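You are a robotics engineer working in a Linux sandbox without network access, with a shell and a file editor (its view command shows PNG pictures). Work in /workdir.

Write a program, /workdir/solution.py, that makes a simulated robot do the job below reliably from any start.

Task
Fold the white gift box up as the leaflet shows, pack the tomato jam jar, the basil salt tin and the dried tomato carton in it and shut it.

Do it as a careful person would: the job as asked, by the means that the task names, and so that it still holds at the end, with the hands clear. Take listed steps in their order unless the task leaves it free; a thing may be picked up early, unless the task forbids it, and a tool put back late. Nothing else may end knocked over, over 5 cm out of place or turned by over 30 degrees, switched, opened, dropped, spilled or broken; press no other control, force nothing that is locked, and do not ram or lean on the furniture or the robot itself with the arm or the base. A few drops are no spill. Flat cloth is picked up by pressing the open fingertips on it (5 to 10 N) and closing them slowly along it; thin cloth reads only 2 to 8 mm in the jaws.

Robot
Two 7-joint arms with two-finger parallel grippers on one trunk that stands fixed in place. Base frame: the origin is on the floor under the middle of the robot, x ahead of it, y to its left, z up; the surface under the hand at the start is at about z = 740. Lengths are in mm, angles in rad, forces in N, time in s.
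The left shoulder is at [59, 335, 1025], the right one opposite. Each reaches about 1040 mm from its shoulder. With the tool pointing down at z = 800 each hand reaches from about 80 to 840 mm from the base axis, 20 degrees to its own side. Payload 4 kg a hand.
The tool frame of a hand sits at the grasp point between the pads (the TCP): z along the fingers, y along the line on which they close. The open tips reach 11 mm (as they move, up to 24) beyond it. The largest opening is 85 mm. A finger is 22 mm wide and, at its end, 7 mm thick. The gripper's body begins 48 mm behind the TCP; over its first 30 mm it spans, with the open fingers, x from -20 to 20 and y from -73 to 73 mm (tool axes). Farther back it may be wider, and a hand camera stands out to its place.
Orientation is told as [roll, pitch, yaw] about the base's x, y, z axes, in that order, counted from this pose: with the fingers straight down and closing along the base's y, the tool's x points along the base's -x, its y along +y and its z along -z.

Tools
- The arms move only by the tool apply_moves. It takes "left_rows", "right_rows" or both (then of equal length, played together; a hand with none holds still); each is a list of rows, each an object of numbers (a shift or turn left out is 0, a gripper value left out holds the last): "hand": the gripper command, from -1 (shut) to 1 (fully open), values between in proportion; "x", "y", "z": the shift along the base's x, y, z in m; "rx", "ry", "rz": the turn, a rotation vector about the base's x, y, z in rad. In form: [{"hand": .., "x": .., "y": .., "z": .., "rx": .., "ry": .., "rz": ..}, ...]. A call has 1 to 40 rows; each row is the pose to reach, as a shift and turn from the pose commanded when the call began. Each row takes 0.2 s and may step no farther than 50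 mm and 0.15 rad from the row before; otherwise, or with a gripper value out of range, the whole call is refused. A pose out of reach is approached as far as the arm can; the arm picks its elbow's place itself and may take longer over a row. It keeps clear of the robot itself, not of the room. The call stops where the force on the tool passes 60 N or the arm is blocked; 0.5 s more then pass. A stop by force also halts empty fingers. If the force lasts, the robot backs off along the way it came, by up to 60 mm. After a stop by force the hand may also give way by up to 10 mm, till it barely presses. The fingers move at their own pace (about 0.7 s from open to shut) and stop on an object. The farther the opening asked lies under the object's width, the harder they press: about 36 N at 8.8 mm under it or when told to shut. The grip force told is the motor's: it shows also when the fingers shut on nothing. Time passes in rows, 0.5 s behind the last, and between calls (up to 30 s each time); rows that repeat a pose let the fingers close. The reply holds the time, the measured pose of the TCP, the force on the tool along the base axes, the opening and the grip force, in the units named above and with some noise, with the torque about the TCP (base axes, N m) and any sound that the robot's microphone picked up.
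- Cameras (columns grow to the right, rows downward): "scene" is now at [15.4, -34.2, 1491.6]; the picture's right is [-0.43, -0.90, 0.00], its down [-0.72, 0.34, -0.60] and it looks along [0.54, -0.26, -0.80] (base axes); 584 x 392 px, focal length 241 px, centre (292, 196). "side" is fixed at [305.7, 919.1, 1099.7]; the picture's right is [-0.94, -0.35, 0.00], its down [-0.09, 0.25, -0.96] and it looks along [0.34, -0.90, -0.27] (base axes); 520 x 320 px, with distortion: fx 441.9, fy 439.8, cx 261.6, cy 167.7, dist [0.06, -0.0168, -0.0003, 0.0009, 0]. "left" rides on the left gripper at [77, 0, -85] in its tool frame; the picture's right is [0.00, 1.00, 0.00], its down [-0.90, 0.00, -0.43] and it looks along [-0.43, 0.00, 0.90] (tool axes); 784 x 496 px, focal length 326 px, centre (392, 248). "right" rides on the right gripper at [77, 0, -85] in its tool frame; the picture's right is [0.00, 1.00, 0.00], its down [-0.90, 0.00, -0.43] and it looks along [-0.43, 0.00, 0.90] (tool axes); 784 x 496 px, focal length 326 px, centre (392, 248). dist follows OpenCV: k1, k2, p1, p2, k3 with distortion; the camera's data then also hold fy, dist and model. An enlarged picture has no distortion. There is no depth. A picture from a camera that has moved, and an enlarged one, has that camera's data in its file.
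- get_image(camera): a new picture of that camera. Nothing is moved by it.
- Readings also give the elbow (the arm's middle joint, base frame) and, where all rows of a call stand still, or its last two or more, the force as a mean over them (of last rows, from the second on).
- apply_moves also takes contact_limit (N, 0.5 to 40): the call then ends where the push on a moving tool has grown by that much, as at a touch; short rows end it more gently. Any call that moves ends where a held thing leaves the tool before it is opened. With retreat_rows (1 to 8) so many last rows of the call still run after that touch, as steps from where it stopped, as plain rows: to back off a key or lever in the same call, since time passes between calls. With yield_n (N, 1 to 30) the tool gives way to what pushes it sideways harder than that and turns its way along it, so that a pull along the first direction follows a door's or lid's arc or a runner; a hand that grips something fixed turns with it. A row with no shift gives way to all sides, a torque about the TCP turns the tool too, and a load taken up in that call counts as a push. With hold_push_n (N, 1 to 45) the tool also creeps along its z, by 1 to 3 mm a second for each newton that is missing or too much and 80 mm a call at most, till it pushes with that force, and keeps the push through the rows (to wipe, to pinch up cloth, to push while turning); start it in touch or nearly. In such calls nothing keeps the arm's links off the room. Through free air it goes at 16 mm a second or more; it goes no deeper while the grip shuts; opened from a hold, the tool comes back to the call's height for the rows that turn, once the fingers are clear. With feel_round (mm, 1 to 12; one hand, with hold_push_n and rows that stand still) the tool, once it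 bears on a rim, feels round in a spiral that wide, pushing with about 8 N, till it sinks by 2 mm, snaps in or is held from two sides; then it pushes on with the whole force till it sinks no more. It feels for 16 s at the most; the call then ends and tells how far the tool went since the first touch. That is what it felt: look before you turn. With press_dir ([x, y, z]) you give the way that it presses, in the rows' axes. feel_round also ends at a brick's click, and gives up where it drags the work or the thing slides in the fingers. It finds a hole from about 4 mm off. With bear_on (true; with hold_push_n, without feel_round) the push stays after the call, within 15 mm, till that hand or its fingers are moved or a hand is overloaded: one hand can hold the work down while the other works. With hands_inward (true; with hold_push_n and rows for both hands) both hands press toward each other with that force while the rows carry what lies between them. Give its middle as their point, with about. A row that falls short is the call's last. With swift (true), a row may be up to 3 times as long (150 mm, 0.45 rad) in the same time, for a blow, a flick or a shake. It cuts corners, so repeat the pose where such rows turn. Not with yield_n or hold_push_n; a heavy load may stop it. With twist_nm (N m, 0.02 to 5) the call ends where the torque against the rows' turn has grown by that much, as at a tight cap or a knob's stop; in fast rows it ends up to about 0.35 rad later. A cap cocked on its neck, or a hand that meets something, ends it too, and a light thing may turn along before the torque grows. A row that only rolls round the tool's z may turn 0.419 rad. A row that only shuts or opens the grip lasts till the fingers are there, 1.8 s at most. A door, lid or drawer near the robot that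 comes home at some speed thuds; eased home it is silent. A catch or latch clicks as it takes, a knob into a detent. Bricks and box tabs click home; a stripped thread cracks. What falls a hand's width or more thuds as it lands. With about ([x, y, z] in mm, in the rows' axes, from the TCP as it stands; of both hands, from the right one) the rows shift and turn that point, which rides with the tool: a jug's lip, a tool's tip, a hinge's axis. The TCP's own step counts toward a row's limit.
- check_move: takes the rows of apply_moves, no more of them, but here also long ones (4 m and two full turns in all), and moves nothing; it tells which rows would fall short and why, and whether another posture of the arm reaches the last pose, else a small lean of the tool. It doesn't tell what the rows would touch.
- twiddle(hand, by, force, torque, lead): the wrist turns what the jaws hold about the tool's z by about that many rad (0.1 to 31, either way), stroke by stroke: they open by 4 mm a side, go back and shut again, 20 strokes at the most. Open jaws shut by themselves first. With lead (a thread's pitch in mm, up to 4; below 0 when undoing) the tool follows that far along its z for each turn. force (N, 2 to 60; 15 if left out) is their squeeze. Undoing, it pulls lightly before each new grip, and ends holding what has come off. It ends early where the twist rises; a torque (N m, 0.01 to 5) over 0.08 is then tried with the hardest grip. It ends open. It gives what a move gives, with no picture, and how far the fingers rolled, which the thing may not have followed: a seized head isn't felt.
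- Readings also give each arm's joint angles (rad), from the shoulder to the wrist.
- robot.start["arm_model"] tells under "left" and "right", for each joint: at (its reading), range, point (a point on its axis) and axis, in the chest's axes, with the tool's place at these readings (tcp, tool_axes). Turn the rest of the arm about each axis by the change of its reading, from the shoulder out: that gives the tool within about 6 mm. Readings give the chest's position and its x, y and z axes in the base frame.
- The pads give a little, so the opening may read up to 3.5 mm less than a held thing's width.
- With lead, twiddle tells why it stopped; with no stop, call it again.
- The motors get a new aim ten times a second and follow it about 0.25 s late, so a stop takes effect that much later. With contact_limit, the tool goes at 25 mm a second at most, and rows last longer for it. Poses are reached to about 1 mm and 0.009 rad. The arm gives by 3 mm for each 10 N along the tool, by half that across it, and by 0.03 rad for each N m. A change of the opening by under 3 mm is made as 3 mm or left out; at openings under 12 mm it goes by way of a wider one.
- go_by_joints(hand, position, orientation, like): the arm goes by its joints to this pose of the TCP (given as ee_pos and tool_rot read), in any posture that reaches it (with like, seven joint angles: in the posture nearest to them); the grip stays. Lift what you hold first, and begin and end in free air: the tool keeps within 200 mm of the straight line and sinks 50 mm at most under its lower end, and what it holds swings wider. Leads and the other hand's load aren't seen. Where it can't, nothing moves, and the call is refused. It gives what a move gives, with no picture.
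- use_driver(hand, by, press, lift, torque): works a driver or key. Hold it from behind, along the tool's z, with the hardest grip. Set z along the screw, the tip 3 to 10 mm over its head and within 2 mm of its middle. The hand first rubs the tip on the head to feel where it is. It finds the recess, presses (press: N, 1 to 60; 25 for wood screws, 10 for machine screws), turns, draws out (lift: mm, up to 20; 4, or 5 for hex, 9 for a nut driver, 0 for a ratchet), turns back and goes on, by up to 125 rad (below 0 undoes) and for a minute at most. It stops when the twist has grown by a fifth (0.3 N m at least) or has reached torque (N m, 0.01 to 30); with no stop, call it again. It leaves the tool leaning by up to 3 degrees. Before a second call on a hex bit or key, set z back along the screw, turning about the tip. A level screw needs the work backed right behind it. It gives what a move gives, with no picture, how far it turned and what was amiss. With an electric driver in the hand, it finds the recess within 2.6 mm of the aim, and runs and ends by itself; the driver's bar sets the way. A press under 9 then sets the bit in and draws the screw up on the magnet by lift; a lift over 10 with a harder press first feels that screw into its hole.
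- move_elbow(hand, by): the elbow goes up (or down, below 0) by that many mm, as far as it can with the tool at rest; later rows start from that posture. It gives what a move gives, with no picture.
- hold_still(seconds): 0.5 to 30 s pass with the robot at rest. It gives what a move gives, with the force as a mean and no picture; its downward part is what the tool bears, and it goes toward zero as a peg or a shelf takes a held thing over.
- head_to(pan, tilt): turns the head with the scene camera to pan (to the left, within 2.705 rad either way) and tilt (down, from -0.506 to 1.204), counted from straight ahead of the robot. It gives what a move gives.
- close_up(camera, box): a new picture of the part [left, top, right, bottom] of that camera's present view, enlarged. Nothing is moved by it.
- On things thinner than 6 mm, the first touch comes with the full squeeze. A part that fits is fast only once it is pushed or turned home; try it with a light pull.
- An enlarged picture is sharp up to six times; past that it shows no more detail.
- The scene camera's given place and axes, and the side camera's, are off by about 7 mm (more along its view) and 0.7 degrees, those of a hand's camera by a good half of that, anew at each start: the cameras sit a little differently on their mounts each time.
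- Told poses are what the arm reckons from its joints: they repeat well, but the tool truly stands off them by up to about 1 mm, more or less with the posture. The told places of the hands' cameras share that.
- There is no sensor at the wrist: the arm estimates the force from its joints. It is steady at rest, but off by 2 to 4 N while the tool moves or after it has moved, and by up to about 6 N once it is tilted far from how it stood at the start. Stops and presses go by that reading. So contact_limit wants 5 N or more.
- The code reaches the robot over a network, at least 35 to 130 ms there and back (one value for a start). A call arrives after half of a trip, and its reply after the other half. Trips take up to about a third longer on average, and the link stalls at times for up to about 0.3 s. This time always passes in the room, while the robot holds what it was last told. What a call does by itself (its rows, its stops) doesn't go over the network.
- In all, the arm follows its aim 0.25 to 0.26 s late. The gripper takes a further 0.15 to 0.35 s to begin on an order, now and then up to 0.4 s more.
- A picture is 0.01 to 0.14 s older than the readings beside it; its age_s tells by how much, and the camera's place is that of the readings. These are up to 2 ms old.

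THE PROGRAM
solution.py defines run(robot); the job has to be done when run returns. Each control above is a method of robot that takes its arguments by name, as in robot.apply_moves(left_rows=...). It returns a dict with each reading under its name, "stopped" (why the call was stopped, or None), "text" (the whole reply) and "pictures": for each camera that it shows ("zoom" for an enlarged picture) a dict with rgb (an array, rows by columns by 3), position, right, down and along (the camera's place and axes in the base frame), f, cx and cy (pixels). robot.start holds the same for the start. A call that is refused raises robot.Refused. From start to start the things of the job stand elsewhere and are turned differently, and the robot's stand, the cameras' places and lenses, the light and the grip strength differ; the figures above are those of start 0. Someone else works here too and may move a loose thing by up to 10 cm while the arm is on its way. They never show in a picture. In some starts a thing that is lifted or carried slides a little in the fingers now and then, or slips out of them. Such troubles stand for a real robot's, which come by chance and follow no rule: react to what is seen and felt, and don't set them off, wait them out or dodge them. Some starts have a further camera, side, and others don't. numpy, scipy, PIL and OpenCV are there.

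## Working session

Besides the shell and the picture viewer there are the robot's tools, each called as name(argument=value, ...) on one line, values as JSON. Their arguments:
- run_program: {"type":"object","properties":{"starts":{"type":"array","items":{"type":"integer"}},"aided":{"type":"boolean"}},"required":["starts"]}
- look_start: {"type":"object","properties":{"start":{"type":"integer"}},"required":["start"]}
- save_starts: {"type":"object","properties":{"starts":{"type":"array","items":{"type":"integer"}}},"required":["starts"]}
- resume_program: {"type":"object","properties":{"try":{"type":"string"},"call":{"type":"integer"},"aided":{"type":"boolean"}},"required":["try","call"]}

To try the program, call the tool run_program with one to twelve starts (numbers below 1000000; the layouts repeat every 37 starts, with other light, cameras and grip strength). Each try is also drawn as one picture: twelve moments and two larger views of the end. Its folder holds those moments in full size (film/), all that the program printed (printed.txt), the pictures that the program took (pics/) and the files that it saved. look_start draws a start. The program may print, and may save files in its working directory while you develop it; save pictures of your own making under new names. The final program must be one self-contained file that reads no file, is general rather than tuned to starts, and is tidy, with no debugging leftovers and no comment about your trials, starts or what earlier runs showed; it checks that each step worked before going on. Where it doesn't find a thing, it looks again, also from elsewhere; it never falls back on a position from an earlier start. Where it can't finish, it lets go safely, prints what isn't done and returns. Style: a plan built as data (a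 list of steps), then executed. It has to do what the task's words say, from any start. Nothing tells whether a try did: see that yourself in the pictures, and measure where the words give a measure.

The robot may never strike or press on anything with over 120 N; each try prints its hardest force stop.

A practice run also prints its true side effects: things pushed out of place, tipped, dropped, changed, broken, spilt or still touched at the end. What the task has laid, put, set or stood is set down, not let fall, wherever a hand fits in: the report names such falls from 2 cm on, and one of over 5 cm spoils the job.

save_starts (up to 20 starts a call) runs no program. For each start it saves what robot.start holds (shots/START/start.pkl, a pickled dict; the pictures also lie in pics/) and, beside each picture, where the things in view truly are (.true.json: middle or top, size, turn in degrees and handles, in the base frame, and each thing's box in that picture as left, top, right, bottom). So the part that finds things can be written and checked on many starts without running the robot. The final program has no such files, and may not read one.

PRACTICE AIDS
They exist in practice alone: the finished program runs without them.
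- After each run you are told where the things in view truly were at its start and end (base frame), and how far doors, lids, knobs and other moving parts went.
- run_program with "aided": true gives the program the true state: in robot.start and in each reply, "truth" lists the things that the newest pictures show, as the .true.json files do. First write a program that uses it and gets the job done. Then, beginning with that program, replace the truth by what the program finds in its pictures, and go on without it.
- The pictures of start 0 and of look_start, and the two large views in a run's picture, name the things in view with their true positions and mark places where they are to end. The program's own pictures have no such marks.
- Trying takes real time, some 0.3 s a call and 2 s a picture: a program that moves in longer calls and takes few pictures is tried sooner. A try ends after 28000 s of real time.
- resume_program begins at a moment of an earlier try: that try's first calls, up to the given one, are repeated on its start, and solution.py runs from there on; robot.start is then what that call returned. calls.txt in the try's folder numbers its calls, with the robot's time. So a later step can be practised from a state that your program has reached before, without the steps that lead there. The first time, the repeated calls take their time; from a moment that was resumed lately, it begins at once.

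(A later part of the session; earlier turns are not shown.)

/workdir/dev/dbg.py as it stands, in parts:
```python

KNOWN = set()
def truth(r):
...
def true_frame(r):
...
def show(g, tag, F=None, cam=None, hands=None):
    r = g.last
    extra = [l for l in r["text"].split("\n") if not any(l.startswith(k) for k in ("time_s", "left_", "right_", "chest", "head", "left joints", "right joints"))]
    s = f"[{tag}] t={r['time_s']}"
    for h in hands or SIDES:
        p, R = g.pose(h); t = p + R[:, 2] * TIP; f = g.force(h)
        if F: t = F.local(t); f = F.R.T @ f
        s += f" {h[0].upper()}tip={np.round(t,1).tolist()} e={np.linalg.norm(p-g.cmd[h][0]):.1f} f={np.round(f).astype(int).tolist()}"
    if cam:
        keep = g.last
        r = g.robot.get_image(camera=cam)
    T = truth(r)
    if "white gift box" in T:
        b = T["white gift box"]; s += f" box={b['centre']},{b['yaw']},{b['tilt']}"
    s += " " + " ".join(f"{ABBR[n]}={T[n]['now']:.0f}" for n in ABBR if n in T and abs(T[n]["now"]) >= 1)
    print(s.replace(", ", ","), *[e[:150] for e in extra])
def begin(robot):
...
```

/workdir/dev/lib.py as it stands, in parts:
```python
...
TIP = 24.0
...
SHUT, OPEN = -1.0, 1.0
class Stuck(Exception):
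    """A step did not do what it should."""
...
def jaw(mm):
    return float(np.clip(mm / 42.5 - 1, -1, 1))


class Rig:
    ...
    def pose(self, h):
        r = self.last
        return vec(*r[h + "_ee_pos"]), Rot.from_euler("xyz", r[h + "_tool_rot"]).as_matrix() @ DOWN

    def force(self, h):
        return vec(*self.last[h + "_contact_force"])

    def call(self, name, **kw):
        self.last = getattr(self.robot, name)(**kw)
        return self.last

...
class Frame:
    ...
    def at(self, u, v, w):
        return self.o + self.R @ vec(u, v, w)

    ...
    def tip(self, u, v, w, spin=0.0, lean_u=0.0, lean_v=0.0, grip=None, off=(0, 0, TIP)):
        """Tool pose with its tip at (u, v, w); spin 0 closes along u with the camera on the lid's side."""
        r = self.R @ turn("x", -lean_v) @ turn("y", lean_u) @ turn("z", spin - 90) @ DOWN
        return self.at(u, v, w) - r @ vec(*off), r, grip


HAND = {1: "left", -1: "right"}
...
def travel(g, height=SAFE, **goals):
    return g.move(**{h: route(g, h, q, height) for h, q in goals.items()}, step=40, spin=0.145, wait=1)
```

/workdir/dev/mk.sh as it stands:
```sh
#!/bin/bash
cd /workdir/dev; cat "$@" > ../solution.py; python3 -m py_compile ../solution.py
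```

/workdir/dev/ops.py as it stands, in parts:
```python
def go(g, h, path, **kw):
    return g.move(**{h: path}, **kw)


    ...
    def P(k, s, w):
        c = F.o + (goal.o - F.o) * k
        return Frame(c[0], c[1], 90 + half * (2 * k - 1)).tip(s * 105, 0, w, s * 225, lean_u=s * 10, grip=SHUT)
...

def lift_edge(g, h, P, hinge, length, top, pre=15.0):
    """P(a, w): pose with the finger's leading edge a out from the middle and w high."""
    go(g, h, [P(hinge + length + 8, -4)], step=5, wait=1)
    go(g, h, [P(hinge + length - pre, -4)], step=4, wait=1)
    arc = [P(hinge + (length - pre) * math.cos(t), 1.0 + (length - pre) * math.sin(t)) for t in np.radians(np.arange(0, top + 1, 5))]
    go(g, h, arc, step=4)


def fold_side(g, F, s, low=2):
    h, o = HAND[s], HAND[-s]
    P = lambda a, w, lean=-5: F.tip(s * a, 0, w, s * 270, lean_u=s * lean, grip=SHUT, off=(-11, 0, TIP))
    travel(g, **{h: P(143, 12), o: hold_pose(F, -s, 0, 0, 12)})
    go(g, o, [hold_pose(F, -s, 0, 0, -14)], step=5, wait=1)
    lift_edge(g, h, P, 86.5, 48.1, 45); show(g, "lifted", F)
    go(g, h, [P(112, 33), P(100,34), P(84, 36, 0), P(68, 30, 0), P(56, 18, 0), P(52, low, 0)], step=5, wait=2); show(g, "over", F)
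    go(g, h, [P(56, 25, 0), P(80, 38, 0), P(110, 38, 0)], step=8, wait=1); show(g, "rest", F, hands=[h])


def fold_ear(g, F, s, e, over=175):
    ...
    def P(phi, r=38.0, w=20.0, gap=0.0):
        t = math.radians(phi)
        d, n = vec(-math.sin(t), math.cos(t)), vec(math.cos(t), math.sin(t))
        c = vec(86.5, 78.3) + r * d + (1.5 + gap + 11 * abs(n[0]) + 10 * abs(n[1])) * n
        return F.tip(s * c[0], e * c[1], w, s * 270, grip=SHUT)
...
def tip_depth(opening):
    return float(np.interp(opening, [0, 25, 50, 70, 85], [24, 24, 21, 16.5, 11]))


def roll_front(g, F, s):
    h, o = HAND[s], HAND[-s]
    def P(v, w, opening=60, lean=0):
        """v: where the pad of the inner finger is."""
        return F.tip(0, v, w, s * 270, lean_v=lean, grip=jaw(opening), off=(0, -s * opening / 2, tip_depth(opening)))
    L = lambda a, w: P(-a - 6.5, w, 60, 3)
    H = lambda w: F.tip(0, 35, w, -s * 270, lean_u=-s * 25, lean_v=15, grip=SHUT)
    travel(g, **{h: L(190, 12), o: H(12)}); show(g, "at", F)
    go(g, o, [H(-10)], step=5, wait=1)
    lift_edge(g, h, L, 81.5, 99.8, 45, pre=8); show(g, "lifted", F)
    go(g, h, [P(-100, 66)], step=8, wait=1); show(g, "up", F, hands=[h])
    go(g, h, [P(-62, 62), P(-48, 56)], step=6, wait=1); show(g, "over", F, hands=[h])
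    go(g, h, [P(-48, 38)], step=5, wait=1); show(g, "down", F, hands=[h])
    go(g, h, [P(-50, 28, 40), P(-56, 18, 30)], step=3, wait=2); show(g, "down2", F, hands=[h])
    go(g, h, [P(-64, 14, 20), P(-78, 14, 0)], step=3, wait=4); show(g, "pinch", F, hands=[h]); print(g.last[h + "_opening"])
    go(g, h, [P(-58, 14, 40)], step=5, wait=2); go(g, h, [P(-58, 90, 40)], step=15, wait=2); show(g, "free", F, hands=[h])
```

resume_program(try="runs/021_start4", call=15, aided=true)

```text
start 4: the program ran to its end; ended at 70 s after 16 calls; force stops 0; side effects: gift is still touched; gift left side is still touched; picture: runs/023_start4/film.png
truly, at the start (base frame, mm): white gift box middle [597.0, 168.0, 741.0], turned 64.0 degrees; tomato jam jar middle [598.0, -97.0, 759.0], turned 9.0 degrees; white gift box inside top [596.0, 168.0, 743.0], turned 64.0 degrees; basil salt tin middle [475.0, -203.0, 753.0], turned -123.0 degrees; dried tomato carton middle [805.0, -182.0, 753.0], turned 0.0 degrees; white gift box back wall middle [502.0, 214.0, 741.0], turned to -0.0 degrees (shut 90.0, open 0.0); white gift box lid middle [412.0, 257.0, 741.0], turned to 0.0 degrees (shut 90.0, open 0.0); white gift box right back ear middle [551.0, 313.0, 741.0], turned to 0.0 degrees (shut 90.0, open 0.0); white gift box right lid wing middle [452.0, 349.0, 741.0], turned to 0.0 degrees (shut 90.0, open 0.0); white gift box left lid wing middle [365.0, 168.0, 741.0], turned to 0.0 degrees (shut 90.0, open 0.0); white gift box left back ear middle [455.0, 114.0, 741.0], turned to 0.0 degrees (shut 90.0, open 0.0); white gift box lid flap middle [325.0, 299.0, 741.0], turned to 0.0 degrees (shut 90.0, open 0.0); white gift box right side middle [645.0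, 267.0, 741.0], turned to 0.0 degrees (shut 90.0, open 0.0); white gift box left side middle [549.0, 68.0, 741.0], turned to 0.0 degrees (shut 90.0, open 0.0); white gift box front wall middle [693.0, 122.0, 741.0], turned to -0.0 degrees (shut 90.0, open 0.0); white gift box right front ear middle [742.0, 221.0, 741.0], turned to -0.0 degrees (shut 90.0, open 0.0)
truly, at the end (base frame, mm): white gift box middle [493.0, 176.0, 741.0], turned 82.0 degrees; tomato jam jar middle [598.0, -97.0, 759.0], turned 9.0 degrees; white gift box inside top [491.0, 176.0, 743.0], turned 82.0 degrees; basil salt tin middle [475.0, -203.0, 753.0], turned -123.0 degrees; dried tomato carton middle [805.0, -182.0, 753.0], turned 0.0 degrees; white gift box left side middle [477.0, 69.0, 753.0], turned to 29.1 degrees (shut 90.0, open 0.0); white gift box right side middle [505.0, 265.0, 765.0], turned to 82.4 degrees (shut 90.0, open 0.0); white gift box back wall middle [388.0, 191.0, 741.0], turned to 0.0 degrees (shut 90.0, open 0.0); white gift box front wall middle [597.0, 161.0, 742.0], turned to 0.0 degrees (shut 90.0, open 0.0); white gift box left back ear middle [373.0, 85.0, 753.0], turned to 0.0 degrees (shut 90.0, open 0.0); white gift box left front ear middle [584.0, 54.0, 753.0], turned to 0.1 degrees (shut 90.0, open 0.0); white gift box wall top middle [625.0, 157.0, 742.0], turned to -0.0 degrees (shut 90.0, open 0.0); white gift box right back ear middle [409.0, 295.0, 763.0], turned to -36.3 degrees (shut 90.0, open 0.0); white gift box right front ear middle [609.0, 267.0, 763.0], turned to -36.2 degrees (shut 90.0, open 0.0); white gift box inner wall middle [651.0, 153.0, 742.0], turned to -0.0 degrees (shut 90.0, open 0.0); white gift box lid middle [289.0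, 205.0, 742.0], turned to -0.0 degrees (shut 90.0, open 0.0)
truly, parts that move: white gift box back wall turns from 90 (shut) to 0 (open) degrees: -0 at the start, -0 to -0 on the way, 0 at the end; white gift box lid turns from 90 (shut) to 0 (open) degrees: 0 at the start, 0 to 0 on the way, -0 at the end; white gift box right back ear turns from 90 (shut) to 0 (open) degrees: 0 at the start, -36.3 to 0 on the way, -36.3 at the end; white gift box right lid wing turns from 90 (shut) to 0 (open) degrees: 0 at the start, 0 to 0 on the way, 0 at the end; white gift box left lid wing turns from 90 (shut) to 0 (open) degrees: 0 at the start, 0 to 0 on the way, 0 at the end; white gift box left back ear turns from 90 (shut) to 0 (open) degrees: 0 at the start, 0 to 0 on the way, 0 at the end; white gift box lid flap turns from 90 (shut) to 0 (open) degrees: 0 at the start, 0 to 0 on the way, 0 at the end; white gift box right side turns from 90 (shut) to 0 (open) degrees: 0 at the start, 0 to 82.4 on the way, 82.4 at the end
[down] t=59.9 Rtip=[-154.4,0.8,0.6] e=3.8 f=[-2,2,8] box=[492.0,175.0,741.0],82.0,0 RS=82 RFE=-36 RBE=-36
[pre] t=61.9 Rtip=[-144.5,-0.5,0.8] e=13.9 f=[-21,4,14] box=[492.0,175.0,741.0],82.0,0 RS=82 RFE=-36 RBE=-36
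[t0] t=62.7 Rtip=[-144.3,-0.5,0.9] e=13.2 f=[-18,1,5] box=[492.0,175.0,741.0],82.0,0 RS=82 RFE=-36 RBE=-36
0.0
[t5] t=63.4 Rtip=[-144.2,-0.5,1.0] e=13.8 f=[-17,0,0] box=[492.0,175.0,741.0],82.0,0 RS=82 RFE=-36 RBE=-36
0.1
[t10] t=64.2 Rtip=[-144.2,-0.6,3.9] e=14.0 f=[-17,0,1] box=[492.0,175.0,741.0],82.0,0 LS=4 RS=82 RFE=-36 RBE=-36
3.6
[t15] t=65.0 Rtip=[-144.0,-0.6,6.2] e=14.5 f=[-17,0,0] box=[492.0,175.0,741.0],82.0,0 LS=6 RS=82 RFE=-36 RBE=-36
6.1
[t20] t=65.8 Rtip=[-143.2,-0.6,8.8] e=14.7 f=[-18,1,0] box=[492.0,175.0,741.0],82.0,0 LS=10 RS=82 RFE=-36 RBE=-36
9.6
[t25] t=66.5 Rtip=[-142.5,-0.5,11.2] e=15.1 f=[-18,0,-1] box=[492.0,176.0,741.0],82.0,0 LS=13 RS=82 RFE=-36 RBE=-36
12.6
[t30] t=67.3 Rtip=[-141.3,-0.8,14.9] e=14.9 f=[-19,0,0] box=[492.0,176.0,741.0],82.0,0 LS=17 RS=82 RFE=-36 RBE=-36
17.0
[t35] t=68.1 Rtip=[-140.7,-0.9,17.1] e=15.9 f=[-20,1,1] box=[492.0,176.0,741.0],82.0,0 LS=20 RS=82 RFE=-36 RBE=-36
19.7
[t40] t=68.8 Rtip=[-139.3,-1.1,20.5] e=15.9 f=[-21,3,3] box=[493.0,176.0,741.0],82.0,0 LS=24 RS=82 RFE=-36 RBE=-36
24.1
[t45] t=69.6 Rtip=[-137.2,-1.2,24.1] e=15.7 f=[-22,3,6] box=[493.0,176.0,741.0],82.0,0 LS=29 RS=82 RFE=-36 RBE=-36
29.1
```

```bash
cd /workdir/dev; python3 - <<'E'
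s=open('ops.py').read()
a=s.index("def lift_edge"); b=s.index("def fold_side")
s=s[:a]+'''def lag(g, h):
    return g.pose(h)[0] - g.cmd[h][0]


def lift_edge(g, h, P, hinge, length, top, pre):
    """P(a, w): pose with the finger's leading edge a out from the middle and w high. Returns how far out the crease was felt."""
    out = P(1, 0)[0] - P(0, 0)[0]
    for attempt in range(4):
        edge = hinge + length
        go(g, h, [P(edge + 9, 10), P(edge + 9, -4)], step=6, wait=1)
        go(g, h, [P(edge - pre, -4)], step=5, wait=1)
        hinge += lag(g, h) @ out - pre + 1
        r = length - pre - 1
        print("felt", round(hinge, 1), np.round(g.force(h)))
        arc = [P(hinge + r, -4)] + [P(hinge + r * math.cos(t), 1 + r * math.sin(t)) for t in np.radians(np.arange(0, top + 1, 4))]
        go(g, h, arc, step=3)
        if np.linalg.norm(lag(g, h)) > 4:
            return hinge
        print("slipped")
        go(g, h, [P(hinge + length + 12, 1 + r)], step=15)
    raise Stuck("edge")


'''+s[b:]
s=s.replace('''lift_edge(g, h, P, 86.5, 48.1, 45); show(g, "lifted", F)
    go(g, h, [P(112, 33), P(100,34), P(84, 36, 0)''','''lift_edge(g, h, P, 86.5, 48.1, 56, 17); show(g, "lifted", F)
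    go(g, h, [P(95, 31), P(84, 34, 0)''')
s=s.replace("lift_edge(g, h, L, 81.5, 99.8, 45, pre=8)","lift_edge(g, h, L, 81.5, 99.8, 44, 11)")
open('ops.py','w').write(s)
E
cat > e4.py <<'E'

def run(robot):
    g, F = begin(robot)
    fold_side(g, F, -1); F = true_frame(g.last)
    for s in (1,-1):
        fold_ear(g, F, s, -1); F = true_frame(g.last)
    g.call("get_image", camera="right")
    roll_front(g, F, 1)
    travel(g, left=F.tip(200,0,120,270), right=F.tip(-200,0,120,-270))
    show(g,"end",F,"scene")
E
./mk.sh lib.py dbg.py ops.py e4.py
```

```text
(no output)
```

resume_program(try="runs/021_start4", call=15, aided=true)

```text
start 4: the program crashed; ended at 172 s after 36 calls; force stops 0; side effects: gift is still touched; picture: runs/024_start4/film.png
truly, at the start (base frame, mm): white gift box middle [597.0, 168.0, 741.0], turned 64.0 degrees; tomato jam jar middle [598.0, -97.0, 759.0], turned 9.0 degrees; white gift box inside top [596.0, 168.0, 743.0], turned 64.0 degrees; basil salt tin middle [475.0, -203.0, 753.0], turned -123.0 degrees; dried tomato carton middle [805.0, -182.0, 753.0], turned 0.0 degrees; white gift box back wall middle [502.0, 214.0, 741.0], turned to -0.0 degrees (shut 90.0, open 0.0); white gift box lid middle [412.0, 257.0, 741.0], turned to 0.0 degrees (shut 90.0, open 0.0); white gift box right back ear middle [551.0, 313.0, 741.0], turned to 0.0 degrees (shut 90.0, open 0.0); white gift box right lid wing middle [452.0, 349.0, 741.0], turned to 0.0 degrees (shut 90.0, open 0.0); white gift box left lid wing middle [365.0, 168.0, 741.0], turned to 0.0 degrees (shut 90.0, open 0.0); white gift box left back ear middle [455.0, 114.0, 741.0], turned to 0.0 degrees (shut 90.0, open 0.0); white gift box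 lid flap middle [325.0, 299.0, 741.0], turned to 0.0 degrees (shut 90.0, open 0.0); white gift box right side middle [645.0, 267.0, 741.0], turned to 0.0 degrees (shut 90.0, open 0.0); white gift box left side middle [549.0, 68.0, 741.0], turned to 0.0 degrees (shut 90.0, open 0.0); white gift box front wall middle [693.0, 122.0, 741.0], turned to -0.0 degrees (shut 90.0, open 0.0); white gift box right front ear middle [742.0, 221.0, 741.0], turned to -0.0 degrees (shut 90.0, open 0.0)
truly, at the end (base frame, mm): white gift box middle [497.0, 183.0, 741.0], turned 81.0 degrees; tomato jam jar middle [598.0, -97.0, 759.0], turned 9.0 degrees; white gift box inside top [496.0, 183.0, 743.0], turned 81.0 degrees; basil salt tin middle [475.0, -203.0, 753.0], turned -123.0 degrees; dried tomato carton middle [805.0, -182.0, 753.0], turned 0.0 degrees; white gift box back wall middle [393.0, 199.0, 742.0], turned to 0.0 degrees (shut 90.0, open 0.0); white gift box left side middle [483.0, 92.0, 765.0], turned to 78.1 degrees (shut 90.0, open 0.0); white gift box right side middle [511.0, 272.0, 765.0], turned to 81.5 degrees (shut 90.0, open 0.0); white gift box left back ear middle [380.0, 98.0, 763.0], turned to -24.2 degrees (shut 90.0, open 0.0); white gift box inner wall middle [656.0, 158.0, 742.0], turned to 0.1 degrees (shut 90.0, open 0.0); white gift box wall top middle [629.0, 162.0, 742.0], turned to -0.1 degrees (shut 90.0, open 0.0); white gift box left front ear middle [564.0, 109.0, 771.0], turned to 91.5 degrees (shut 90.0, open 0.0); white gift box right back ear middle [415.0, 303.0, 763.0], turned to -35.8 degrees (shut 90.0, open 0.0); white gift box front wall middle [602.0, 166.0, 742.0], turned to 0.0 degrees (shut 90.0, open 0.0); white gift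 box right front ear middle [585.0, 231.0, 770.0], turned to 89.1 degrees (shut 90.0, open 0.0); white gift box lid middle [294.0, 215.0, 742.0], turned to -0.0 degrees (shut 90.0, open 0.0)
truly, parts that move: white gift box back wall turns from 90 (shut) to 0 (open) degrees: -0 at the start, -0 to -0 on the way, 0 at the end; white gift box lid turns from 90 (shut) to 0 (open) degrees: 0 at the start, 0 to 0 on the way, -0 at the end; white gift box right back ear turns from 90 (shut) to 0 (open) degrees: 0 at the start, -36.3 to 0 on the way, -35.8 at the end; white gift box right lid wing turns from 90 (shut) to 0 (open) degrees: 0 at the start, 0 to 0 on the way, 0 at the end; white gift box left lid wing turns from 90 (shut) to 0 (open) degrees: 0 at the start, 0 to 0 on the way, 0 at the end; white gift box left back ear turns from 90 (shut) to 0 (open) degrees: 0 at the start, -39.7 to 0 on the way, -24.2 at the end; white gift box lid flap turns from 90 (shut) to 0 (open) degrees: 0 at the start, 0 to 0 on the way, 0 at the end; white gift box right side turns from 90 (shut) to 0 (open) degrees: 0 at the start, 0 to 82.4 on the way, 81.5 at the end
felt 85.5 [ -8. -22.  15.]
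[lifted] t=65.9 Ltip=[3.3,-2.4,6.7] e=21.1 f=[8,7,45] Rtip=[-132.1,-1.9,28.1] e=18.1 f=[-26,5,11] box=[494.0,179.0,741.0],82.0,0 LS=33 RS=82 RFE=-36 RBE=-36
[over] t=70.0 Ltip=[3.4,-2.5,6.7] e=21.2 f=[8,7,45] Rtip=[-68.1,0.7,15.7] e=14.6 f=[-13,8,26] box=[494.0,179.0,741.0],82.0,0 LS=151 RS=82 LFE=-40 RFE=-36 LBE=-40 RBE=-36
[rest] t=73.8 Rtip=[-120.7,0.6,37.3] e=0.9 f=[-1,1,1] box=[495.0,179.0,741.0],82.0,0 LS=79 RS=82 LFE=-24 RFE=-36 LBE=-24 RBE=-36
[ear over] t=86.7 Ltip=[69.4,-41.6,20.3] e=0.5 f=[-1,-1,1] Rtip=[-18.3,19.3,7.4] e=16.3 f=[-6,4,25] box=[495.0,180.0,741.0],82.0,0 LS=79 RS=82 LFE=-24 RFE=169 LBE=-24 RBE=-36
[ear rest] t=89.9 Ltip=[61.4,-110.7,20.0] e=0.2 f=[-1,1,1] box=[495.0,180.0,741.0],82.0,0 LS=79 RS=82 LFE=-24 RFE=89 LBE=-24 RBE=-36
[ear over] t=102.8 Ltip=[20.5,19.0,6.7] e=15.7 f=[2,6,35] Rtip=[-70.2,-41.0,18.7] e=1.5 f=[1,0,1] box=[495.0,179.0,741.0],82.0,0 LS=78 RS=82 LFE=169 RFE=89 LBE=-24 RBE=-36
[ear rest] t=105.9 Rtip=[-61.7,-110.3,18.9] e=1.3 f=[0,1,1] box=[495.0,179.0,741.0],82.0,0 LS=78 RS=82 LFE=92 RFE=89 LBE=-24 RBE=-36
[at] t=110.6 Ltip=[0.1,-227.1,8.2] e=0.5 f=[-1,-2,0] Rtip=[-0.3,34.9,11.4] e=0.7 f=[1,1,0] box=[495.0,179.0,742.0],82.0,0 LS=78 RS=82 LFE=92 RFE=89 LBE=-24 RBE=-36
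felt 73.4 [ 5. -0.  1.]
slipped
felt 64.0 [2. 1. 2.]
slipped
felt 53.6 [ 3. -0.  2.]
slipped
felt 44.0 [ 3. -1.  2.]
slipped
Traceback (most recent call last):
  File "solution.py", line 277, in run
    roll_front(g, F, 1)
    ~~~~~~~~~~^^^^^^^^^
  File "solution.py", line 263, in roll_front
    lift_edge(g, h, L, 81.5, 99.8, 44, 11); show(g, "lifted", F)
    ~~~~~~~~~^^^^^^^^^^^^^^^^^^^^^^^^^^^^^
  File "solution.py", line 224, in lift_edge
    raise Stuck("edge")
<run_path>.Stuck: edge
```

```bash
cd /workdir/dev
grep -n . ../runs/024_start4/calls.txt | sed -n '28,36p' | tr '\n' ';'
python3 - <<'E'
s=open('ops.py').read()
a=s.index("def roll_front")
s=s[:a]+'''def roll_front(g, F, s):
    h, o = HAND[s], HAND[-s]
    def P(v, w, opening=0, lean=0):
        """v: where the pad of the inner finger is."""
        return F.tip(0, v, w, s * 270, lean_v=lean, grip=jaw(opening), off=(0, -s * opening / 2, tip_depth(opening)))
    L = lambda a, w: P(-a - 6.5, w + 0.5, 0, 4)
    H = lambda w: F.tip(0, 35, w, -s * 270, lean_u=-s * 25, lean_v=15, grip=SHUT)
    travel(g, **{h: L(190, 12), o: H(12)}); show(g, "at", F)
    go(g, o, [H(-10)], step=5, wait=1)
    d = 81.5 - lift_edge(g, h, L, 81.5, 99.8, 44, 11); show(g, "lifted", F)
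    F = Frame(*F.at(0, d, 0)[:2], F.yaw)
    go(g, h, [P(-100, 66)], step=8, wait=1); show(g, "up", F, hands=[h])
    go(g, h, [P(-62, 62), P(-48, 55, 0, 6), P(-46, 46, 0, 12)], step=6, wait=1); show(g, "over", F, hands=[h])
    go(g, h, [P(-46, 46, o, 12) for o in (10, 20, 30, 40, 50, 60)], step=3, wait=2); show(g, "open", F, hands=[h])
    go(g, h, [P(-46, 36, 60)], step=4, wait=1); show(g, "down", F, hands=[h])
    go(g, h, [P(-48, 30, 42), P(-56, 18, 30)], step=3, wait=2); show(g, "down2", F, hands=[h])
    go(g, h, [P(-64, 14, 20), P(-78, 14, 0)], step=3, wait=4); show(g, "pinch", F, hands=[h]); print(g.last[h + "_opening"])
    go(g, h, [P(-58, 14, 40)], step=5, wait=2); go(g, h, [P(-58, 90, 40)], step=15, wait=2); show(g, "free", F, hands=[h])
'''
open('ops.py','w').write(s)
E
cat > e4.py <<'E'

def run(robot):
    g, F = begin(robot)
    roll_front(g, F, 1)
    travel(g, left=F.tip(200,0,120,270), right=F.tip(-200,0,120,-270))
    show(g,"end",F,"scene")
E
./mk.sh lib.py dbg.py ops.py e4.py
```

```text
28:28 89.9 s apply_moves;29:29 93.6 s apply_moves;30:30 95.4 s apply_moves;31:31 102.8 s apply_moves;32:32 105.9 s apply_moves;33:33 106.0 s get_image;34:34 110.6 s apply_moves;35:35 112.4 s apply_moves;36:36 114.0 s apply_moves;
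```

resume_program(try="runs/024_start4", call=34, aided=true)

```text
start 4: the program crashed; ended at 173 s after 19 calls; force stops 0; side effects: gift is still touched; picture: runs/025_start4/film.png
truly, at the start (base frame, mm): white gift box middle [597.0, 168.0, 741.0], turned 64.0 degrees; tomato jam jar middle [598.0, -97.0, 759.0], turned 9.0 degrees; white gift box inside top [596.0, 168.0, 743.0], turned 64.0 degrees; basil salt tin middle [475.0, -203.0, 753.0], turned -123.0 degrees; dried tomato carton middle [805.0, -182.0, 753.0], turned 0.0 degrees; white gift box back wall middle [502.0, 214.0, 741.0], turned to -0.0 degrees (shut 90.0, open 0.0); white gift box lid middle [412.0, 257.0, 741.0], turned to 0.0 degrees (shut 90.0, open 0.0); white gift box right back ear middle [551.0, 313.0, 741.0], turned to 0.0 degrees (shut 90.0, open 0.0); white gift box right lid wing middle [452.0, 349.0, 741.0], turned to 0.0 degrees (shut 90.0, open 0.0); white gift box left lid wing middle [365.0, 168.0, 741.0], turned to 0.0 degrees (shut 90.0, open 0.0); white gift box left back ear middle [455.0, 114.0, 741.0], turned to 0.0 degrees (shut 90.0, open 0.0); white gift box lid flap middle [325.0, 299.0, 741.0], turned to 0.0 degrees (shut 90.0, open 0.0); white gift box right side middle [645.0, 267.0, 741.0], turned to 0.0 degrees (shut 90.0, open 0.0); white gift box left side middle [549.0, 68.0, 741.0], turned to 0.0 degrees (shut 90.0, open 0.0); white gift box front wall middle [693.0, 122.0, 741.0], turned to -0.0 degrees (shut 90.0, open 0.0); white gift box right front ear middle [742.0, 221.0, 741.0], turned to -0.0 degrees (shut 90.0, open 0.0)
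truly, at the end (base frame, mm): white gift box middle [494.0, 185.0, 741.0], turned 81.0 degrees; tomato jam jar middle [598.0, -97.0, 759.0], turned 9.0 degrees; white gift box inside top [492.0, 185.0, 743.0], turned 81.0 degrees; basil salt tin middle [475.0, -203.0, 753.0], turned -123.0 degrees; dried tomato carton middle [805.0, -182.0, 753.0], turned 0.0 degrees; white gift box back wall middle [389.0, 201.0, 741.0], turned to 0.0 degrees (shut 90.0, open 0.0); white gift box left side middle [480.0, 95.0, 765.0], turned to 78.1 degrees (shut 90.0, open 0.0); white gift box inner wall middle [648.0, 162.0, 766.0], turned to 0.3 degrees (shut 90.0, open 0.0); white gift box right side middle [508.0, 274.0, 765.0], turned to 81.5 degrees (shut 90.0, open 0.0); white gift box left back ear middle [377.0, 100.0, 763.0], turned to -24.1 degrees (shut 90.0, open 0.0); white gift box wall top middle [624.0, 165.0, 753.0], turned to 16.2 degrees (shut 90.0, open 0.0); white gift box left front ear middle [561.0, 111.0, 771.0], turned to 91.4 degrees (shut 90.0, open 0.0); white gift box right back ear middle [411.0, 305.0, 763.0], turned to -35.8 degrees (shut 90.0, open 0.0); white gift box right front ear middle [581.0, 234.0, 770.0], turned to 89.1 degrees (shut 90.0, open 0.0); white gift box front wall middle [598.0, 169.0, 747.0], turned to 12.1 degrees (shut 90.0, open 0.0); white gift box lid middle [290.0, 216.0, 742.0], turned to -0.0 degrees (shut 90.0, open 0.0)
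truly, parts that move: white gift box back wall turns from 90 (shut) to 0 (open) degrees: -0 at the start, -0 to -0 on the way, 0 at the end; white gift box lid turns from 90 (shut) to 0 (open) degrees: 0 at the start, 0 to 0 on the way, -0 at the end; white gift box right back ear turns from 90 (shut) to 0 (open) degrees: 0 at the start, -36.3 to 0 on the way, -35.8 at the end; white gift box right lid wing turns from 90 (shut) to 0 (open) degrees: 0 at the start, 0 to 0 on the way, 0 at the end; white gift box left lid wing turns from 90 (shut) to 0 (open) degrees: 0 at the start, 0 to 0 on the way, 0 at the end; white gift box left back ear turns from 90 (shut) to 0 (open) degrees: 0 at the start, -39.7 to 0 on the way, -24.1 at the end; white gift box lid flap turns from 90 (shut) to 0 (open) degrees: 0 at the start, 0 to 0 on the way, 0 at the end; white gift box right side turns from 90 (shut) to 0 (open) degrees: 0 at the start, 0 to 82.4 on the way, 81.5 at the end
[at] t=113.5 Ltip=[-0.2,-196.6,12.7] e=0.4 f=[-1,-1,-2] Rtip=[-0.5,35.5,12.1] e=0.8 f=[1,2,1] box=[495.0,179.0,742.0],82.0,0 LS=78 RS=82 LFE=92 RFE=89 LBE=-24 RBE=-36
felt 80.4 [14. -2. -1.]
slipped
felt 79.5 [15. -4.  1.]
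slipped
felt 82.2 [18. -4.  7.]
slipped
felt 79.3 [12. -3.  6.]
slipped
Traceback (most recent call last):
  File "solution.py", line 275, in run
    roll_front(g, F, 1)
    ~~~~~~~~~~^^^^^^^^^
  File "solution.py", line 263, in roll_front
    d = 81.5 - lift_edge(g, h, L, 81.5, 99.8, 44, 11); show(g, "lifted", F)
               ~~~~~~~~~^^^^^^^^^^^^^^^^^^^^^^^^^^^^^
  File "solution.py", line 224, in lift_edge
    raise Stuck("edge")
<run_path>.Stuck: edge
```

```bash
cd /workdir/dev; cat > e5.py <<'E'

def run(robot):
    g, F = begin(robot); s=1
    h, o = HAND[s], HAND[-s]
    def P(v, w, opening=0, lean=0):
        return F.tip(0, v, w, s * 270, lean_v=lean, grip=jaw(opening), off=(0, -s * opening / 2, tip_depth(opening)))
    L = lambda a, w: P(-a - 6.5, w + 0.5, 0, 4)
    H = lambda w: F.tip(0, 35, w, -s * 270, lean_u=-s * 25, lean_v=15, grip=SHUT)
    go(g,h,[L(190,12)],wait=3)
    go(g, o, [H(-10)], step=5, wait=1)
    hinge,length,pre=81.5,99.8,11
    go(g, h, [L(hinge + length + 9, -6)], step=5, wait=1); show(g,"down",F,hands=[h])
    go(g, h, [L(hinge + length - pre, -6)], step=4, wait=1); show(g,"pre",F,hands=[h])
    for t in np.radians(np.arange(0, 61, 5)):
        go(g,h,[L(hinge + (length - pre-2) * math.cos(t), 1.0 + (length - pre-2) * math.sin(t))],step=3); show(g,f"t{math.degrees(t):.0f}",F,hands=[h])
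E
sed -i 's/for n in ABBR if n in T and abs(T\[n\]\["now"\]) >= 1)/for n in ABBR if n in T and abs(T[n]["now"] - SEEN.get(n, 0)) >= 1)\n    SEEN.update({n: T[n]["now"] for n in ABBR if n in T and abs(T[n]["now"] - SEEN.get(n, 0)) >= 1})/; s/^KNOWN = set()/SEEN = {}/' dbg.py
./mk.sh lib.py dbg.py ops.py e5.py
```

```text
(no output)
```

resume_program(try="runs/024_start4", call=34, aided=true)

```text
start 4: the program ran to its end; ended at 133 s after 18 calls; force stops 0; side effects: gift is still touched; picture: runs/026_start4/film.png
truly, at the start (base frame, mm): white gift box middle [597.0, 168.0, 741.0], turned 64.0 degrees; tomato jam jar middle [598.0, -97.0, 759.0], turned 9.0 degrees; white gift box inside top [596.0, 168.0, 743.0], turned 64.0 degrees; basil salt tin middle [475.0, -203.0, 753.0], turned -123.0 degrees; dried tomato carton middle [805.0, -182.0, 753.0], turned 0.0 degrees; white gift box back wall middle [502.0, 214.0, 741.0], turned to -0.0 degrees (shut 90.0, open 0.0); white gift box lid middle [412.0, 257.0, 741.0], turned to 0.0 degrees (shut 90.0, open 0.0); white gift box right back ear middle [551.0, 313.0, 741.0], turned to 0.0 degrees (shut 90.0, open 0.0); white gift box right lid wing middle [452.0, 349.0, 741.0], turned to 0.0 degrees (shut 90.0, open 0.0); white gift box left lid wing middle [365.0, 168.0, 741.0], turned to 0.0 degrees (shut 90.0, open 0.0); white gift box left back ear middle [455.0, 114.0, 741.0], turned to 0.0 degrees (shut 90.0, open 0.0); white gift box lid flap middle [325.0, 299.0, 741.0], turned to 0.0 degrees (shut 90.0, open 0.0); white gift box right side middle [645.0, 267.0, 741.0], turned to 0.0 degrees (shut 90.0, open 0.0); white gift box left side middle [549.0, 68.0, 741.0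], turned to 0.0 degrees (shut 90.0, open 0.0); white gift box front wall middle [693.0, 122.0, 741.0], turned to -0.0 degrees (shut 90.0, open 0.0); white gift box right front ear middle [742.0, 221.0, 741.0], turned to -0.0 degrees (shut 90.0, open 0.0)
truly, at the end (base frame, mm): white gift box middle [492.0, 184.0, 741.0], turned 81.0 degrees; tomato jam jar middle [598.0, -97.0, 759.0], turned 9.0 degrees; white gift box inside top [490.0, 184.0, 743.0], turned 81.0 degrees; basil salt tin middle [475.0, -203.0, 753.0], turned -123.0 degrees; dried tomato carton middle [805.0, -182.0, 753.0], turned 0.0 degrees; white gift box back wall middle [387.0, 199.0, 742.0], turned to 0.0 degrees (shut 90.0, open 0.0); white gift box left side middle [478.0, 93.0, 765.0], turned to 78.1 degrees (shut 90.0, open 0.0); white gift box wall top middle [623.0, 164.0, 742.0], turned to 2.2 degrees (shut 90.0, open 0.0); white gift box inner wall middle [650.0, 160.0, 742.0], turned to -1.5 degrees (shut 90.0, open 0.0); white gift box front wall middle [596.0, 168.0, 742.0], turned to 0.0 degrees (shut 90.0, open 0.0); white gift box left front ear middle [559.0, 110.0, 771.0], turned to 91.5 degrees (shut 90.0, open 0.0); white gift box right side middle [505.0, 273.0, 765.0], turned to 81.5 degrees (shut 90.0, open 0.0); white gift box right front ear middle [579.0, 232.0, 770.0], turned to 89.1 degrees (shut 90.0, open 0.0); white gift box left back ear middle [375.0, 98.0, 763.0], turned to -24.2 degrees (shut 90.0, open 0.0); white gift box right back ear middle [409.0, 303.0, 763.0], turned to -35.8 degrees (shut 90.0, open 0.0); white gift box lid middle [288.0, 215.0, 742.0], turned to -0.0 degrees (shut 90.0, open 0.0)
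truly, parts that move: white gift box back wall turns from 90 (shut) to 0 (open) degrees: -0 at the start, -0 to -0 on the way, 0 at the end; white gift box lid turns from 90 (shut) to 0 (open) degrees: 0 at the start, 0 to 0 on the way, -0 at the end; white gift box right back ear turns from 90 (shut) to 0 (open) degrees: 0 at the start, -35.9 to 0 on the way, -35.8 at the end; white gift box right lid wing turns from 90 (shut) to 0 (open) degrees: 0 at the start, 0 to 0 on the way, 0 at the end; white gift box left lid wing turns from 90 (shut) to 0 (open) degrees: 0 at the start, 0 to 0 on the way, 0 at the end; white gift box left back ear turns from 90 (shut) to 0 (open) degrees: 0 at the start, -24.2 to 0 on the way, -24.2 at the end; white gift box lid flap turns from 90 (shut) to 0 (open) degrees: 0 at the start, 0 to 0 on the way, 0 at the end; white gift box right side turns from 90 (shut) to 0 (open) degrees: 0 at the start, 0 to 81.5 on the way, 81.5 at the end
[down] t=115.6 Ltip=[-0.7,-196.4,0.3] e=5.8 f=[-1,3,8] box=[495.0,180.0,741.0],82.0,0 LS=78 RS=82 LFE=92 RFE=89 LBE=-24 RBE=-36
[pre] t=117.4 Ltip=[0.6,-186.0,0.2] e=10.2 f=[-1,-13,2] box=[494.0,181.0,741.0],82.0,0 
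[t0] t=118.6 Ltip=[1.3,-182.9,6.1] e=8.9 f=[0,-13,0] box=[491.0,183.0,741.0],82.0,0 WT=3 IW=3
[t5] t=119.8 Ltip=[1.4,-182.1,13.0] e=8.2 f=[1,-12,1] box=[491.0,183.0,741.0],82.0,0 FW=2 WT=6 IW=6
[t10] t=121.0 Ltip=[1.3,-180.3,21.4] e=8.0 f=[0,-9,1] box=[491.0,183.0,741.0],81.0,0 FW=4 WT=9 IW=8
[t15] t=122.2 Ltip=[1.4,-178.2,28.1] e=7.3 f=[1,-11,2] box=[491.0,183.0,741.0],81.0,0 FW=6 WT=10 IW=10
[t20] t=123.3 Ltip=[1.3,-175.0,35.5] e=6.7 f=[2,-9,1] box=[491.0,183.0,741.0],81.0,0 FW=9 WT=12 IW=12
[t25] t=124.5 Ltip=[1.3,-171.6,41.7] e=5.8 f=[1,-8,2] box=[491.0,183.0,741.0],81.0,0 FW=12 WT=14 IW=13
[t30] t=125.7 Ltip=[1.0,-167.8,47.9] e=5.2 f=[1,-7,0] box=[491.0,183.0,741.0],81.0,0 FW=13 WT=18
[t35] t=126.9 Ltip=[-0.2,-158.4,51.9] e=1.0 f=[-1,0,-1] box=[491.0,183.0,741.0],81.0,0 FW=0 WT=2 IW=-2
[t40] t=128.2 Ltip=[-0.2,-154.2,57.9] e=0.7 f=[1,-1,0] box=[491.0,183.0,741.0],81.0,0 
[t45] t=129.4 Ltip=[-0.7,-148.7,63.4] e=1.2 f=[-1,-2,-1] box=[491.0,183.0,741.0],81.0,0 
[t50] t=130.6 Ltip=[-0.6,-143.4,68.3] e=0.8 f=[-1,-1,0] box=[492.0,183.0,741.0],81.0,0 
[t55] t=131.7 Ltip=[-0.6,-137.0,73.2] e=1.2 f=[0,0,1] box=[492.0,184.0,741.0],81.0,0 
[t60] t=132.9 Ltip=[-0.1,-130.7,77.7] e=1.2 f=[-1,-2,0] box=[492.0,184.0,741.0],81.0,0
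```

```bash
cd /workdir/dev
cat > e5.py <<'E'

def run(robot):
    g, F = begin(robot); s=1
    h, o = HAND[s], HAND[-s]
    def P(v, w, opening=0, lean=0, spin=270):
        return F.tip(0, v, w, s * spin, lean_v=lean, grip=jaw(opening), off=(0, -s * opening / 2, tip_depth(opening)))
    L = lambda a, w, lean=4: F.tip(0, -a, w, s * 180, lean_v=lean, grip=SHUT, off=(-11, 0, TIP))
    H = lambda w: F.tip(0, 35, w, -s * 270, lean_u=-s * 25, lean_v=15, grip=SHUT)
    go(g,h,[L(195,25)],wait=3)
    go(g, o, [H(-13)], step=5, wait=1)
    hinge,length,pre=133,48.3,13
    go(g, h, [L(hinge + length + 9, -7)], step=5, wait=1); show(g,"down",F,hands=[h])
    go(g, h, [L(hinge + length - pre, -7)], step=4, wait=1); show(g,"pre",F,hands=[h])
    for t in np.radians(np.arange(0, 61, 10)):
        go(g,h,[L(hinge + (length - pre-3) * math.cos(t), 1.0 + (length - pre-3) * math.sin(t))],step=3); show(g,f"t{math.degrees(t):.0f}",F,hands=[h])
    for a,w in ((140,32),(132,36),(125,45),(115,55),(100,62),(85,64),(70,63),(52,60)):
        go(g,h,[L(a,w,0)],step=4); show(g,f"{a},{w}",F,hands=[h])
    go(g, h, [P(-52, 56), P(-46, 46, 0, 12)], step=6, wait=1); show(g, "over", F, hands=[h])
    go(g, h, [P(-46, 46, o, 12) for o in (10, 20, 30, 40, 50, 60)], step=3, wait=2); show(g, "open", F, hands=[h])
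    go(g, h, [P(-46, 36, 60)], step=4, wait=1); show(g, "down", F, hands=[h])
    go(g, h, [P(-48, 30, 42), P(-56, 18, 30)], step=3, wait=2); show(g, "down2", F, hands=[h])
    go(g, h, [P(-64, 14, 20), P(-78, 14, 0)], step=3, wait=4); show(g, "pinch", F, hands=[h]); print(g.last[h + "_opening"])
    go(g, h, [P(-58, 14, 40)], step=5, wait=2); go(g, h, [P(-58, 90, 40)], step=15, wait=2); show(g, "free", F, hands=[h])
E
./mk.sh lib.py dbg.py ops.py e5.py
```

```text
(no output)
```

resume_program(try="runs/024_start4", call=34, aided=true)

```text
start 4: the program ran to its end; ended at 156 s after 27 calls; force stops 0; side effects: gift is still touched; picture: runs/027_start4/film.png
truly, at the start (base frame, mm): white gift box middle [597.0, 168.0, 741.0], turned 64.0 degrees; tomato jam jar middle [598.0, -97.0, 759.0], turned 9.0 degrees; white gift box inside top [596.0, 168.0, 743.0], turned 64.0 degrees; basil salt tin middle [475.0, -203.0, 753.0], turned -123.0 degrees; dried tomato carton middle [805.0, -182.0, 753.0], turned 0.0 degrees; white gift box back wall middle [502.0, 214.0, 741.0], turned to -0.0 degrees (shut 90.0, open 0.0); white gift box lid middle [412.0, 257.0, 741.0], turned to 0.0 degrees (shut 90.0, open 0.0); white gift box right back ear middle [551.0, 313.0, 741.0], turned to 0.0 degrees (shut 90.0, open 0.0); white gift box right lid wing middle [452.0, 349.0, 741.0], turned to 0.0 degrees (shut 90.0, open 0.0); white gift box left lid wing middle [365.0, 168.0, 741.0], turned to 0.0 degrees (shut 90.0, open 0.0); white gift box left back ear middle [455.0, 114.0, 741.0], turned to 0.0 degrees (shut 90.0, open 0.0); white gift box lid flap middle [325.0, 299.0, 741.0], turned to 0.0 degrees (shut 90.0, open 0.0);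 white gift box right side middle [645.0, 267.0, 741.0], turned to 0.0 degrees (shut 90.0, open 0.0); white gift box left side middle [549.0, 68.0, 741.0], turned to 0.0 degrees (shut 90.0, open 0.0); white gift box front wall middle [693.0, 122.0, 741.0], turned to -0.0 degrees (shut 90.0, open 0.0); white gift box right front ear middle [742.0, 221.0, 741.0], turned to -0.0 degrees (shut 90.0, open 0.0)
truly, at the end (base frame, mm): white gift box middle [493.0, 186.0, 741.0], turned 81.0 degrees; tomato jam jar middle [598.0, -97.0, 759.0], turned 9.0 degrees; white gift box inside top [491.0, 186.0, 743.0], turned 81.0 degrees; basil salt tin middle [475.0, -203.0, 753.0], turned -123.0 degrees; dried tomato carton middle [805.0, -182.0, 753.0], turned 0.0 degrees; white gift box back wall middle [388.0, 202.0, 741.0], turned to 0.0 degrees (shut 90.0, open 0.0); white gift box left side middle [479.0, 95.0, 765.0], turned to 78.1 degrees (shut 90.0, open 0.0); white gift box inner wall middle [632.0, 164.0, 783.0], turned to 48.8 degrees (shut 90.0, open 0.0); white gift box left front ear middle [560.0, 112.0, 771.0], turned to 91.4 degrees (shut 90.0, open 0.0); white gift box wall top middle [621.0, 166.0, 760.0], turned to 1.9 degrees (shut 90.0, open 0.0); white gift box front wall middle [596.0, 170.0, 750.0], turned to 20.6 degrees (shut 90.0, open 0.0); white gift box right front ear middle [580.0, 234.0, 770.0], turned to 89.1 degrees (shut 90.0, open 0.0); white gift box right side middle [507.0, 275.0, 765.0], turned to 81.5 degrees (shut 90.0, open 0.0); white gift box left back ear middle [376.0, 101.0, 763.0], turned to -24.2 degrees (shut 90.0, open 0.0); white gift box right back ear middle [410.0, 306.0, 763.0], turned to -35.7 degrees (shut 90.0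, open 0.0); white gift box lid middle [289.0, 217.0, 742.0], turned to -0.0 degrees (shut 90.0, open 0.0)
truly, parts that move: white gift box back wall turns from 90 (shut) to 0 (open) degrees: -0 at the start, -0 to -0 on the way, 0 at the end; white gift box lid turns from 90 (shut) to 0 (open) degrees: 0 at the start, -0.1 to 0 on the way, -0 at the end; white gift box right back ear turns from 90 (shut) to 0 (open) degrees: 0 at the start, -35.9 to 0 on the way, -35.7 at the end; white gift box right lid wing turns from 90 (shut) to 0 (open) degrees: 0 at the start, 0 to 0 on the way, 0 at the end; white gift box left lid wing turns from 90 (shut) to 0 (open) degrees: 0 at the start, 0 to 0 on the way, 0 at the end; white gift box left back ear turns from 90 (shut) to 0 (open) degrees: 0 at the start, -24.2 to 0 on the way, -24.2 at the end; white gift box lid flap turns from 90 (shut) to 0 (open) degrees: 0 at the start, 0 to 0 on the way, 0 at the end; white gift box right side turns from 90 (shut) to 0 (open) degrees: 0 at the start, 0 to 81.5 on the way, 81.5 at the end
[down] t=118.6 Ltip=[-0.4,-201.5,0.5] e=6.7 f=[1,4,10] box=[496.0,181.0,741.0],82.0,0 LS=78 RS=82 LFE=92 RFE=89 LBE=-24 RBE=-36
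[pre] t=120.6 Ltip=[1.2,-190.8,1.0] e=13.0 f=[-1,-17,1] box=[493.0,184.0,741.0],82.0,0 
[t0] t=121.8 Ltip=[2.2,-188.5,9.1] e=13.7 f=[2,-18,0] box=[491.0,185.0,741.0],82.0,0 WT=5 IW=5
[t10] t=122.8 Ltip=[2.1,-187.5,14.6] e=13.2 f=[1,-16,1] box=[491.0,185.0,741.0],82.0,0 WT=8 IW=8
[t20] t=123.8 Ltip=[1.9,-185.6,20.0] e=12.8 f=[1,-16,3] box=[491.0,185.0,741.0],81.0,0 WT=11 IW=11
[t30] t=124.7 Ltip=[1.9,-183.2,25.7] e=13.1 f=[1,-16,4] box=[491.0,185.0,741.0],81.0,0 WT=15 IW=15
[t40] t=125.7 Ltip=[1.7,-179.3,31.8] e=13.6 f=[2,-14,5] box=[491.0,185.0,741.0],81.0,0 IW=23
[t50] t=126.7 Ltip=[1.9,-174.8,36.4] e=13.7 f=[0,-13,8] box=[491.0,185.0,741.0],81.0,0 IW=32
[t60] t=127.7 Ltip=[2.2,-169.9,40.7] e=14.4 f=[2,-12,9] box=[491.0,185.0,741.0],81.0,0 IW=41
[140,32] t=128.6 Ltip=[1.7,-159.4,45.0] e=15.3 f=[1,-9,13] box=[491.0,185.0,741.0],81.0,0 WT=9 IW=61
[132,36] t=129.8 Ltip=[1.8,-149.2,47.4] e=12.9 f=[2,-5,13] box=[491.0,185.0,741.0],81.0,0 WT=7 IW=76
[125,45] t=131.0 Ltip=[0.4,-137.2,46.1] e=1.6 f=[-1,-3,0] box=[491.0,185.0,741.0],81.0,0 FW=8 WT=12 IW=79
[115,55] t=132.4 Ltip=[0.4,-126.7,55.4] e=0.9 f=[0,-3,0] box=[491.0,185.0,741.0],81.0,0 FW=20 IW=80
[100,62] t=134.0 Ltip=[0.2,-111.7,62.9] e=1.1 f=[0,-4,1] box=[491.0,185.0,741.0],81.0,0 FW=33 IW=82
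[85,64] t=135.4 Ltip=[-0.4,-96.7,65.5] e=1.7 f=[-1,-4,2] box=[491.0,185.0,741.0],81.0,0 FW=44 IW=87
[70,63] t=136.7 Ltip=[-0.2,-79.7,63.1] e=1.4 f=[0,-1,3] box=[491.0,185.0,741.0],81.0,0 FW=32 WT=11 IW=95
[52,60] t=138.3 Ltip=[-0.5,-62.1,60.6] e=1.2 f=[-1,0,-1] box=[491.0,185.0,741.0],81.0,0 FW=21 WT=2 IW=49
[over] t=142.5 Ltip=[0.0,-45.3,46.6] e=0.9 f=[0,-1,-1] box=[492.0,185.0,741.0],81.0,0 
[open] t=145.9 Ltip=[-0.3,-75.7,46.9] e=0.7 f=[1,-1,0] box=[492.0,186.0,741.0],81.0,0 
[down] t=147.7 Ltip=[0.0,-75.3,31.4] e=1.0 f=[-1,0,0] box=[492.0,186.0,741.0],81.0,0 
[down2] t=150.1 Ltip=[-0.1,-70.4,17.5] e=0.7 f=[1,-1,2] box=[493.0,186.0,741.0],81.0,0 
[pinch] t=152.2 Ltip=[-0.7,-77.6,14.4] e=0.9 f=[-1,-1,-1] box=[493.0,186.0,741.0],81.0,0 
0.0
[free] t=155.6 Ltip=[0.0,-77.6,89.0] e=0.9 f=[0,0,-2] box=[493.0,186.0,741.0],81.0,0
```

```bash
cd /workdir/dev
python3 - <<'E'
s=open('e5.py').read()
a=s.index("    for t in np.radians"); b=s.index("    go(g, h, [P(-52, 56)")
s=s[:a]+'''    go(g,h,[L(hinge + (length - pre-3) * math.cos(t), 1.0 + (length - pre-3) * math.sin(t)) for t in np.radians(np.arange(0, 61, 5))]+[L(135,33)],step=3); show(g,f"arc",F,hands=[h])
    go(g,h,[L(152,52),L(188,40,0),L(188,10,0)],step=10); show(g,f"off",F,hands=[h])
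    for a,w in ((150,20),(120,28),(100,30),(83,34),(82,54),(68,55),(48,53)):
        go(g,h,[L(a,w,0)],step=5); show(g,f"{a},{w}",F,hands=[h])
'''+s[b:].replace("P(-52, 56)","P(-52, 52)")
open('e5.py','w').write(s)
E
./mk.sh lib.py dbg.py ops.py e5.py
```

```text
(no output)
```

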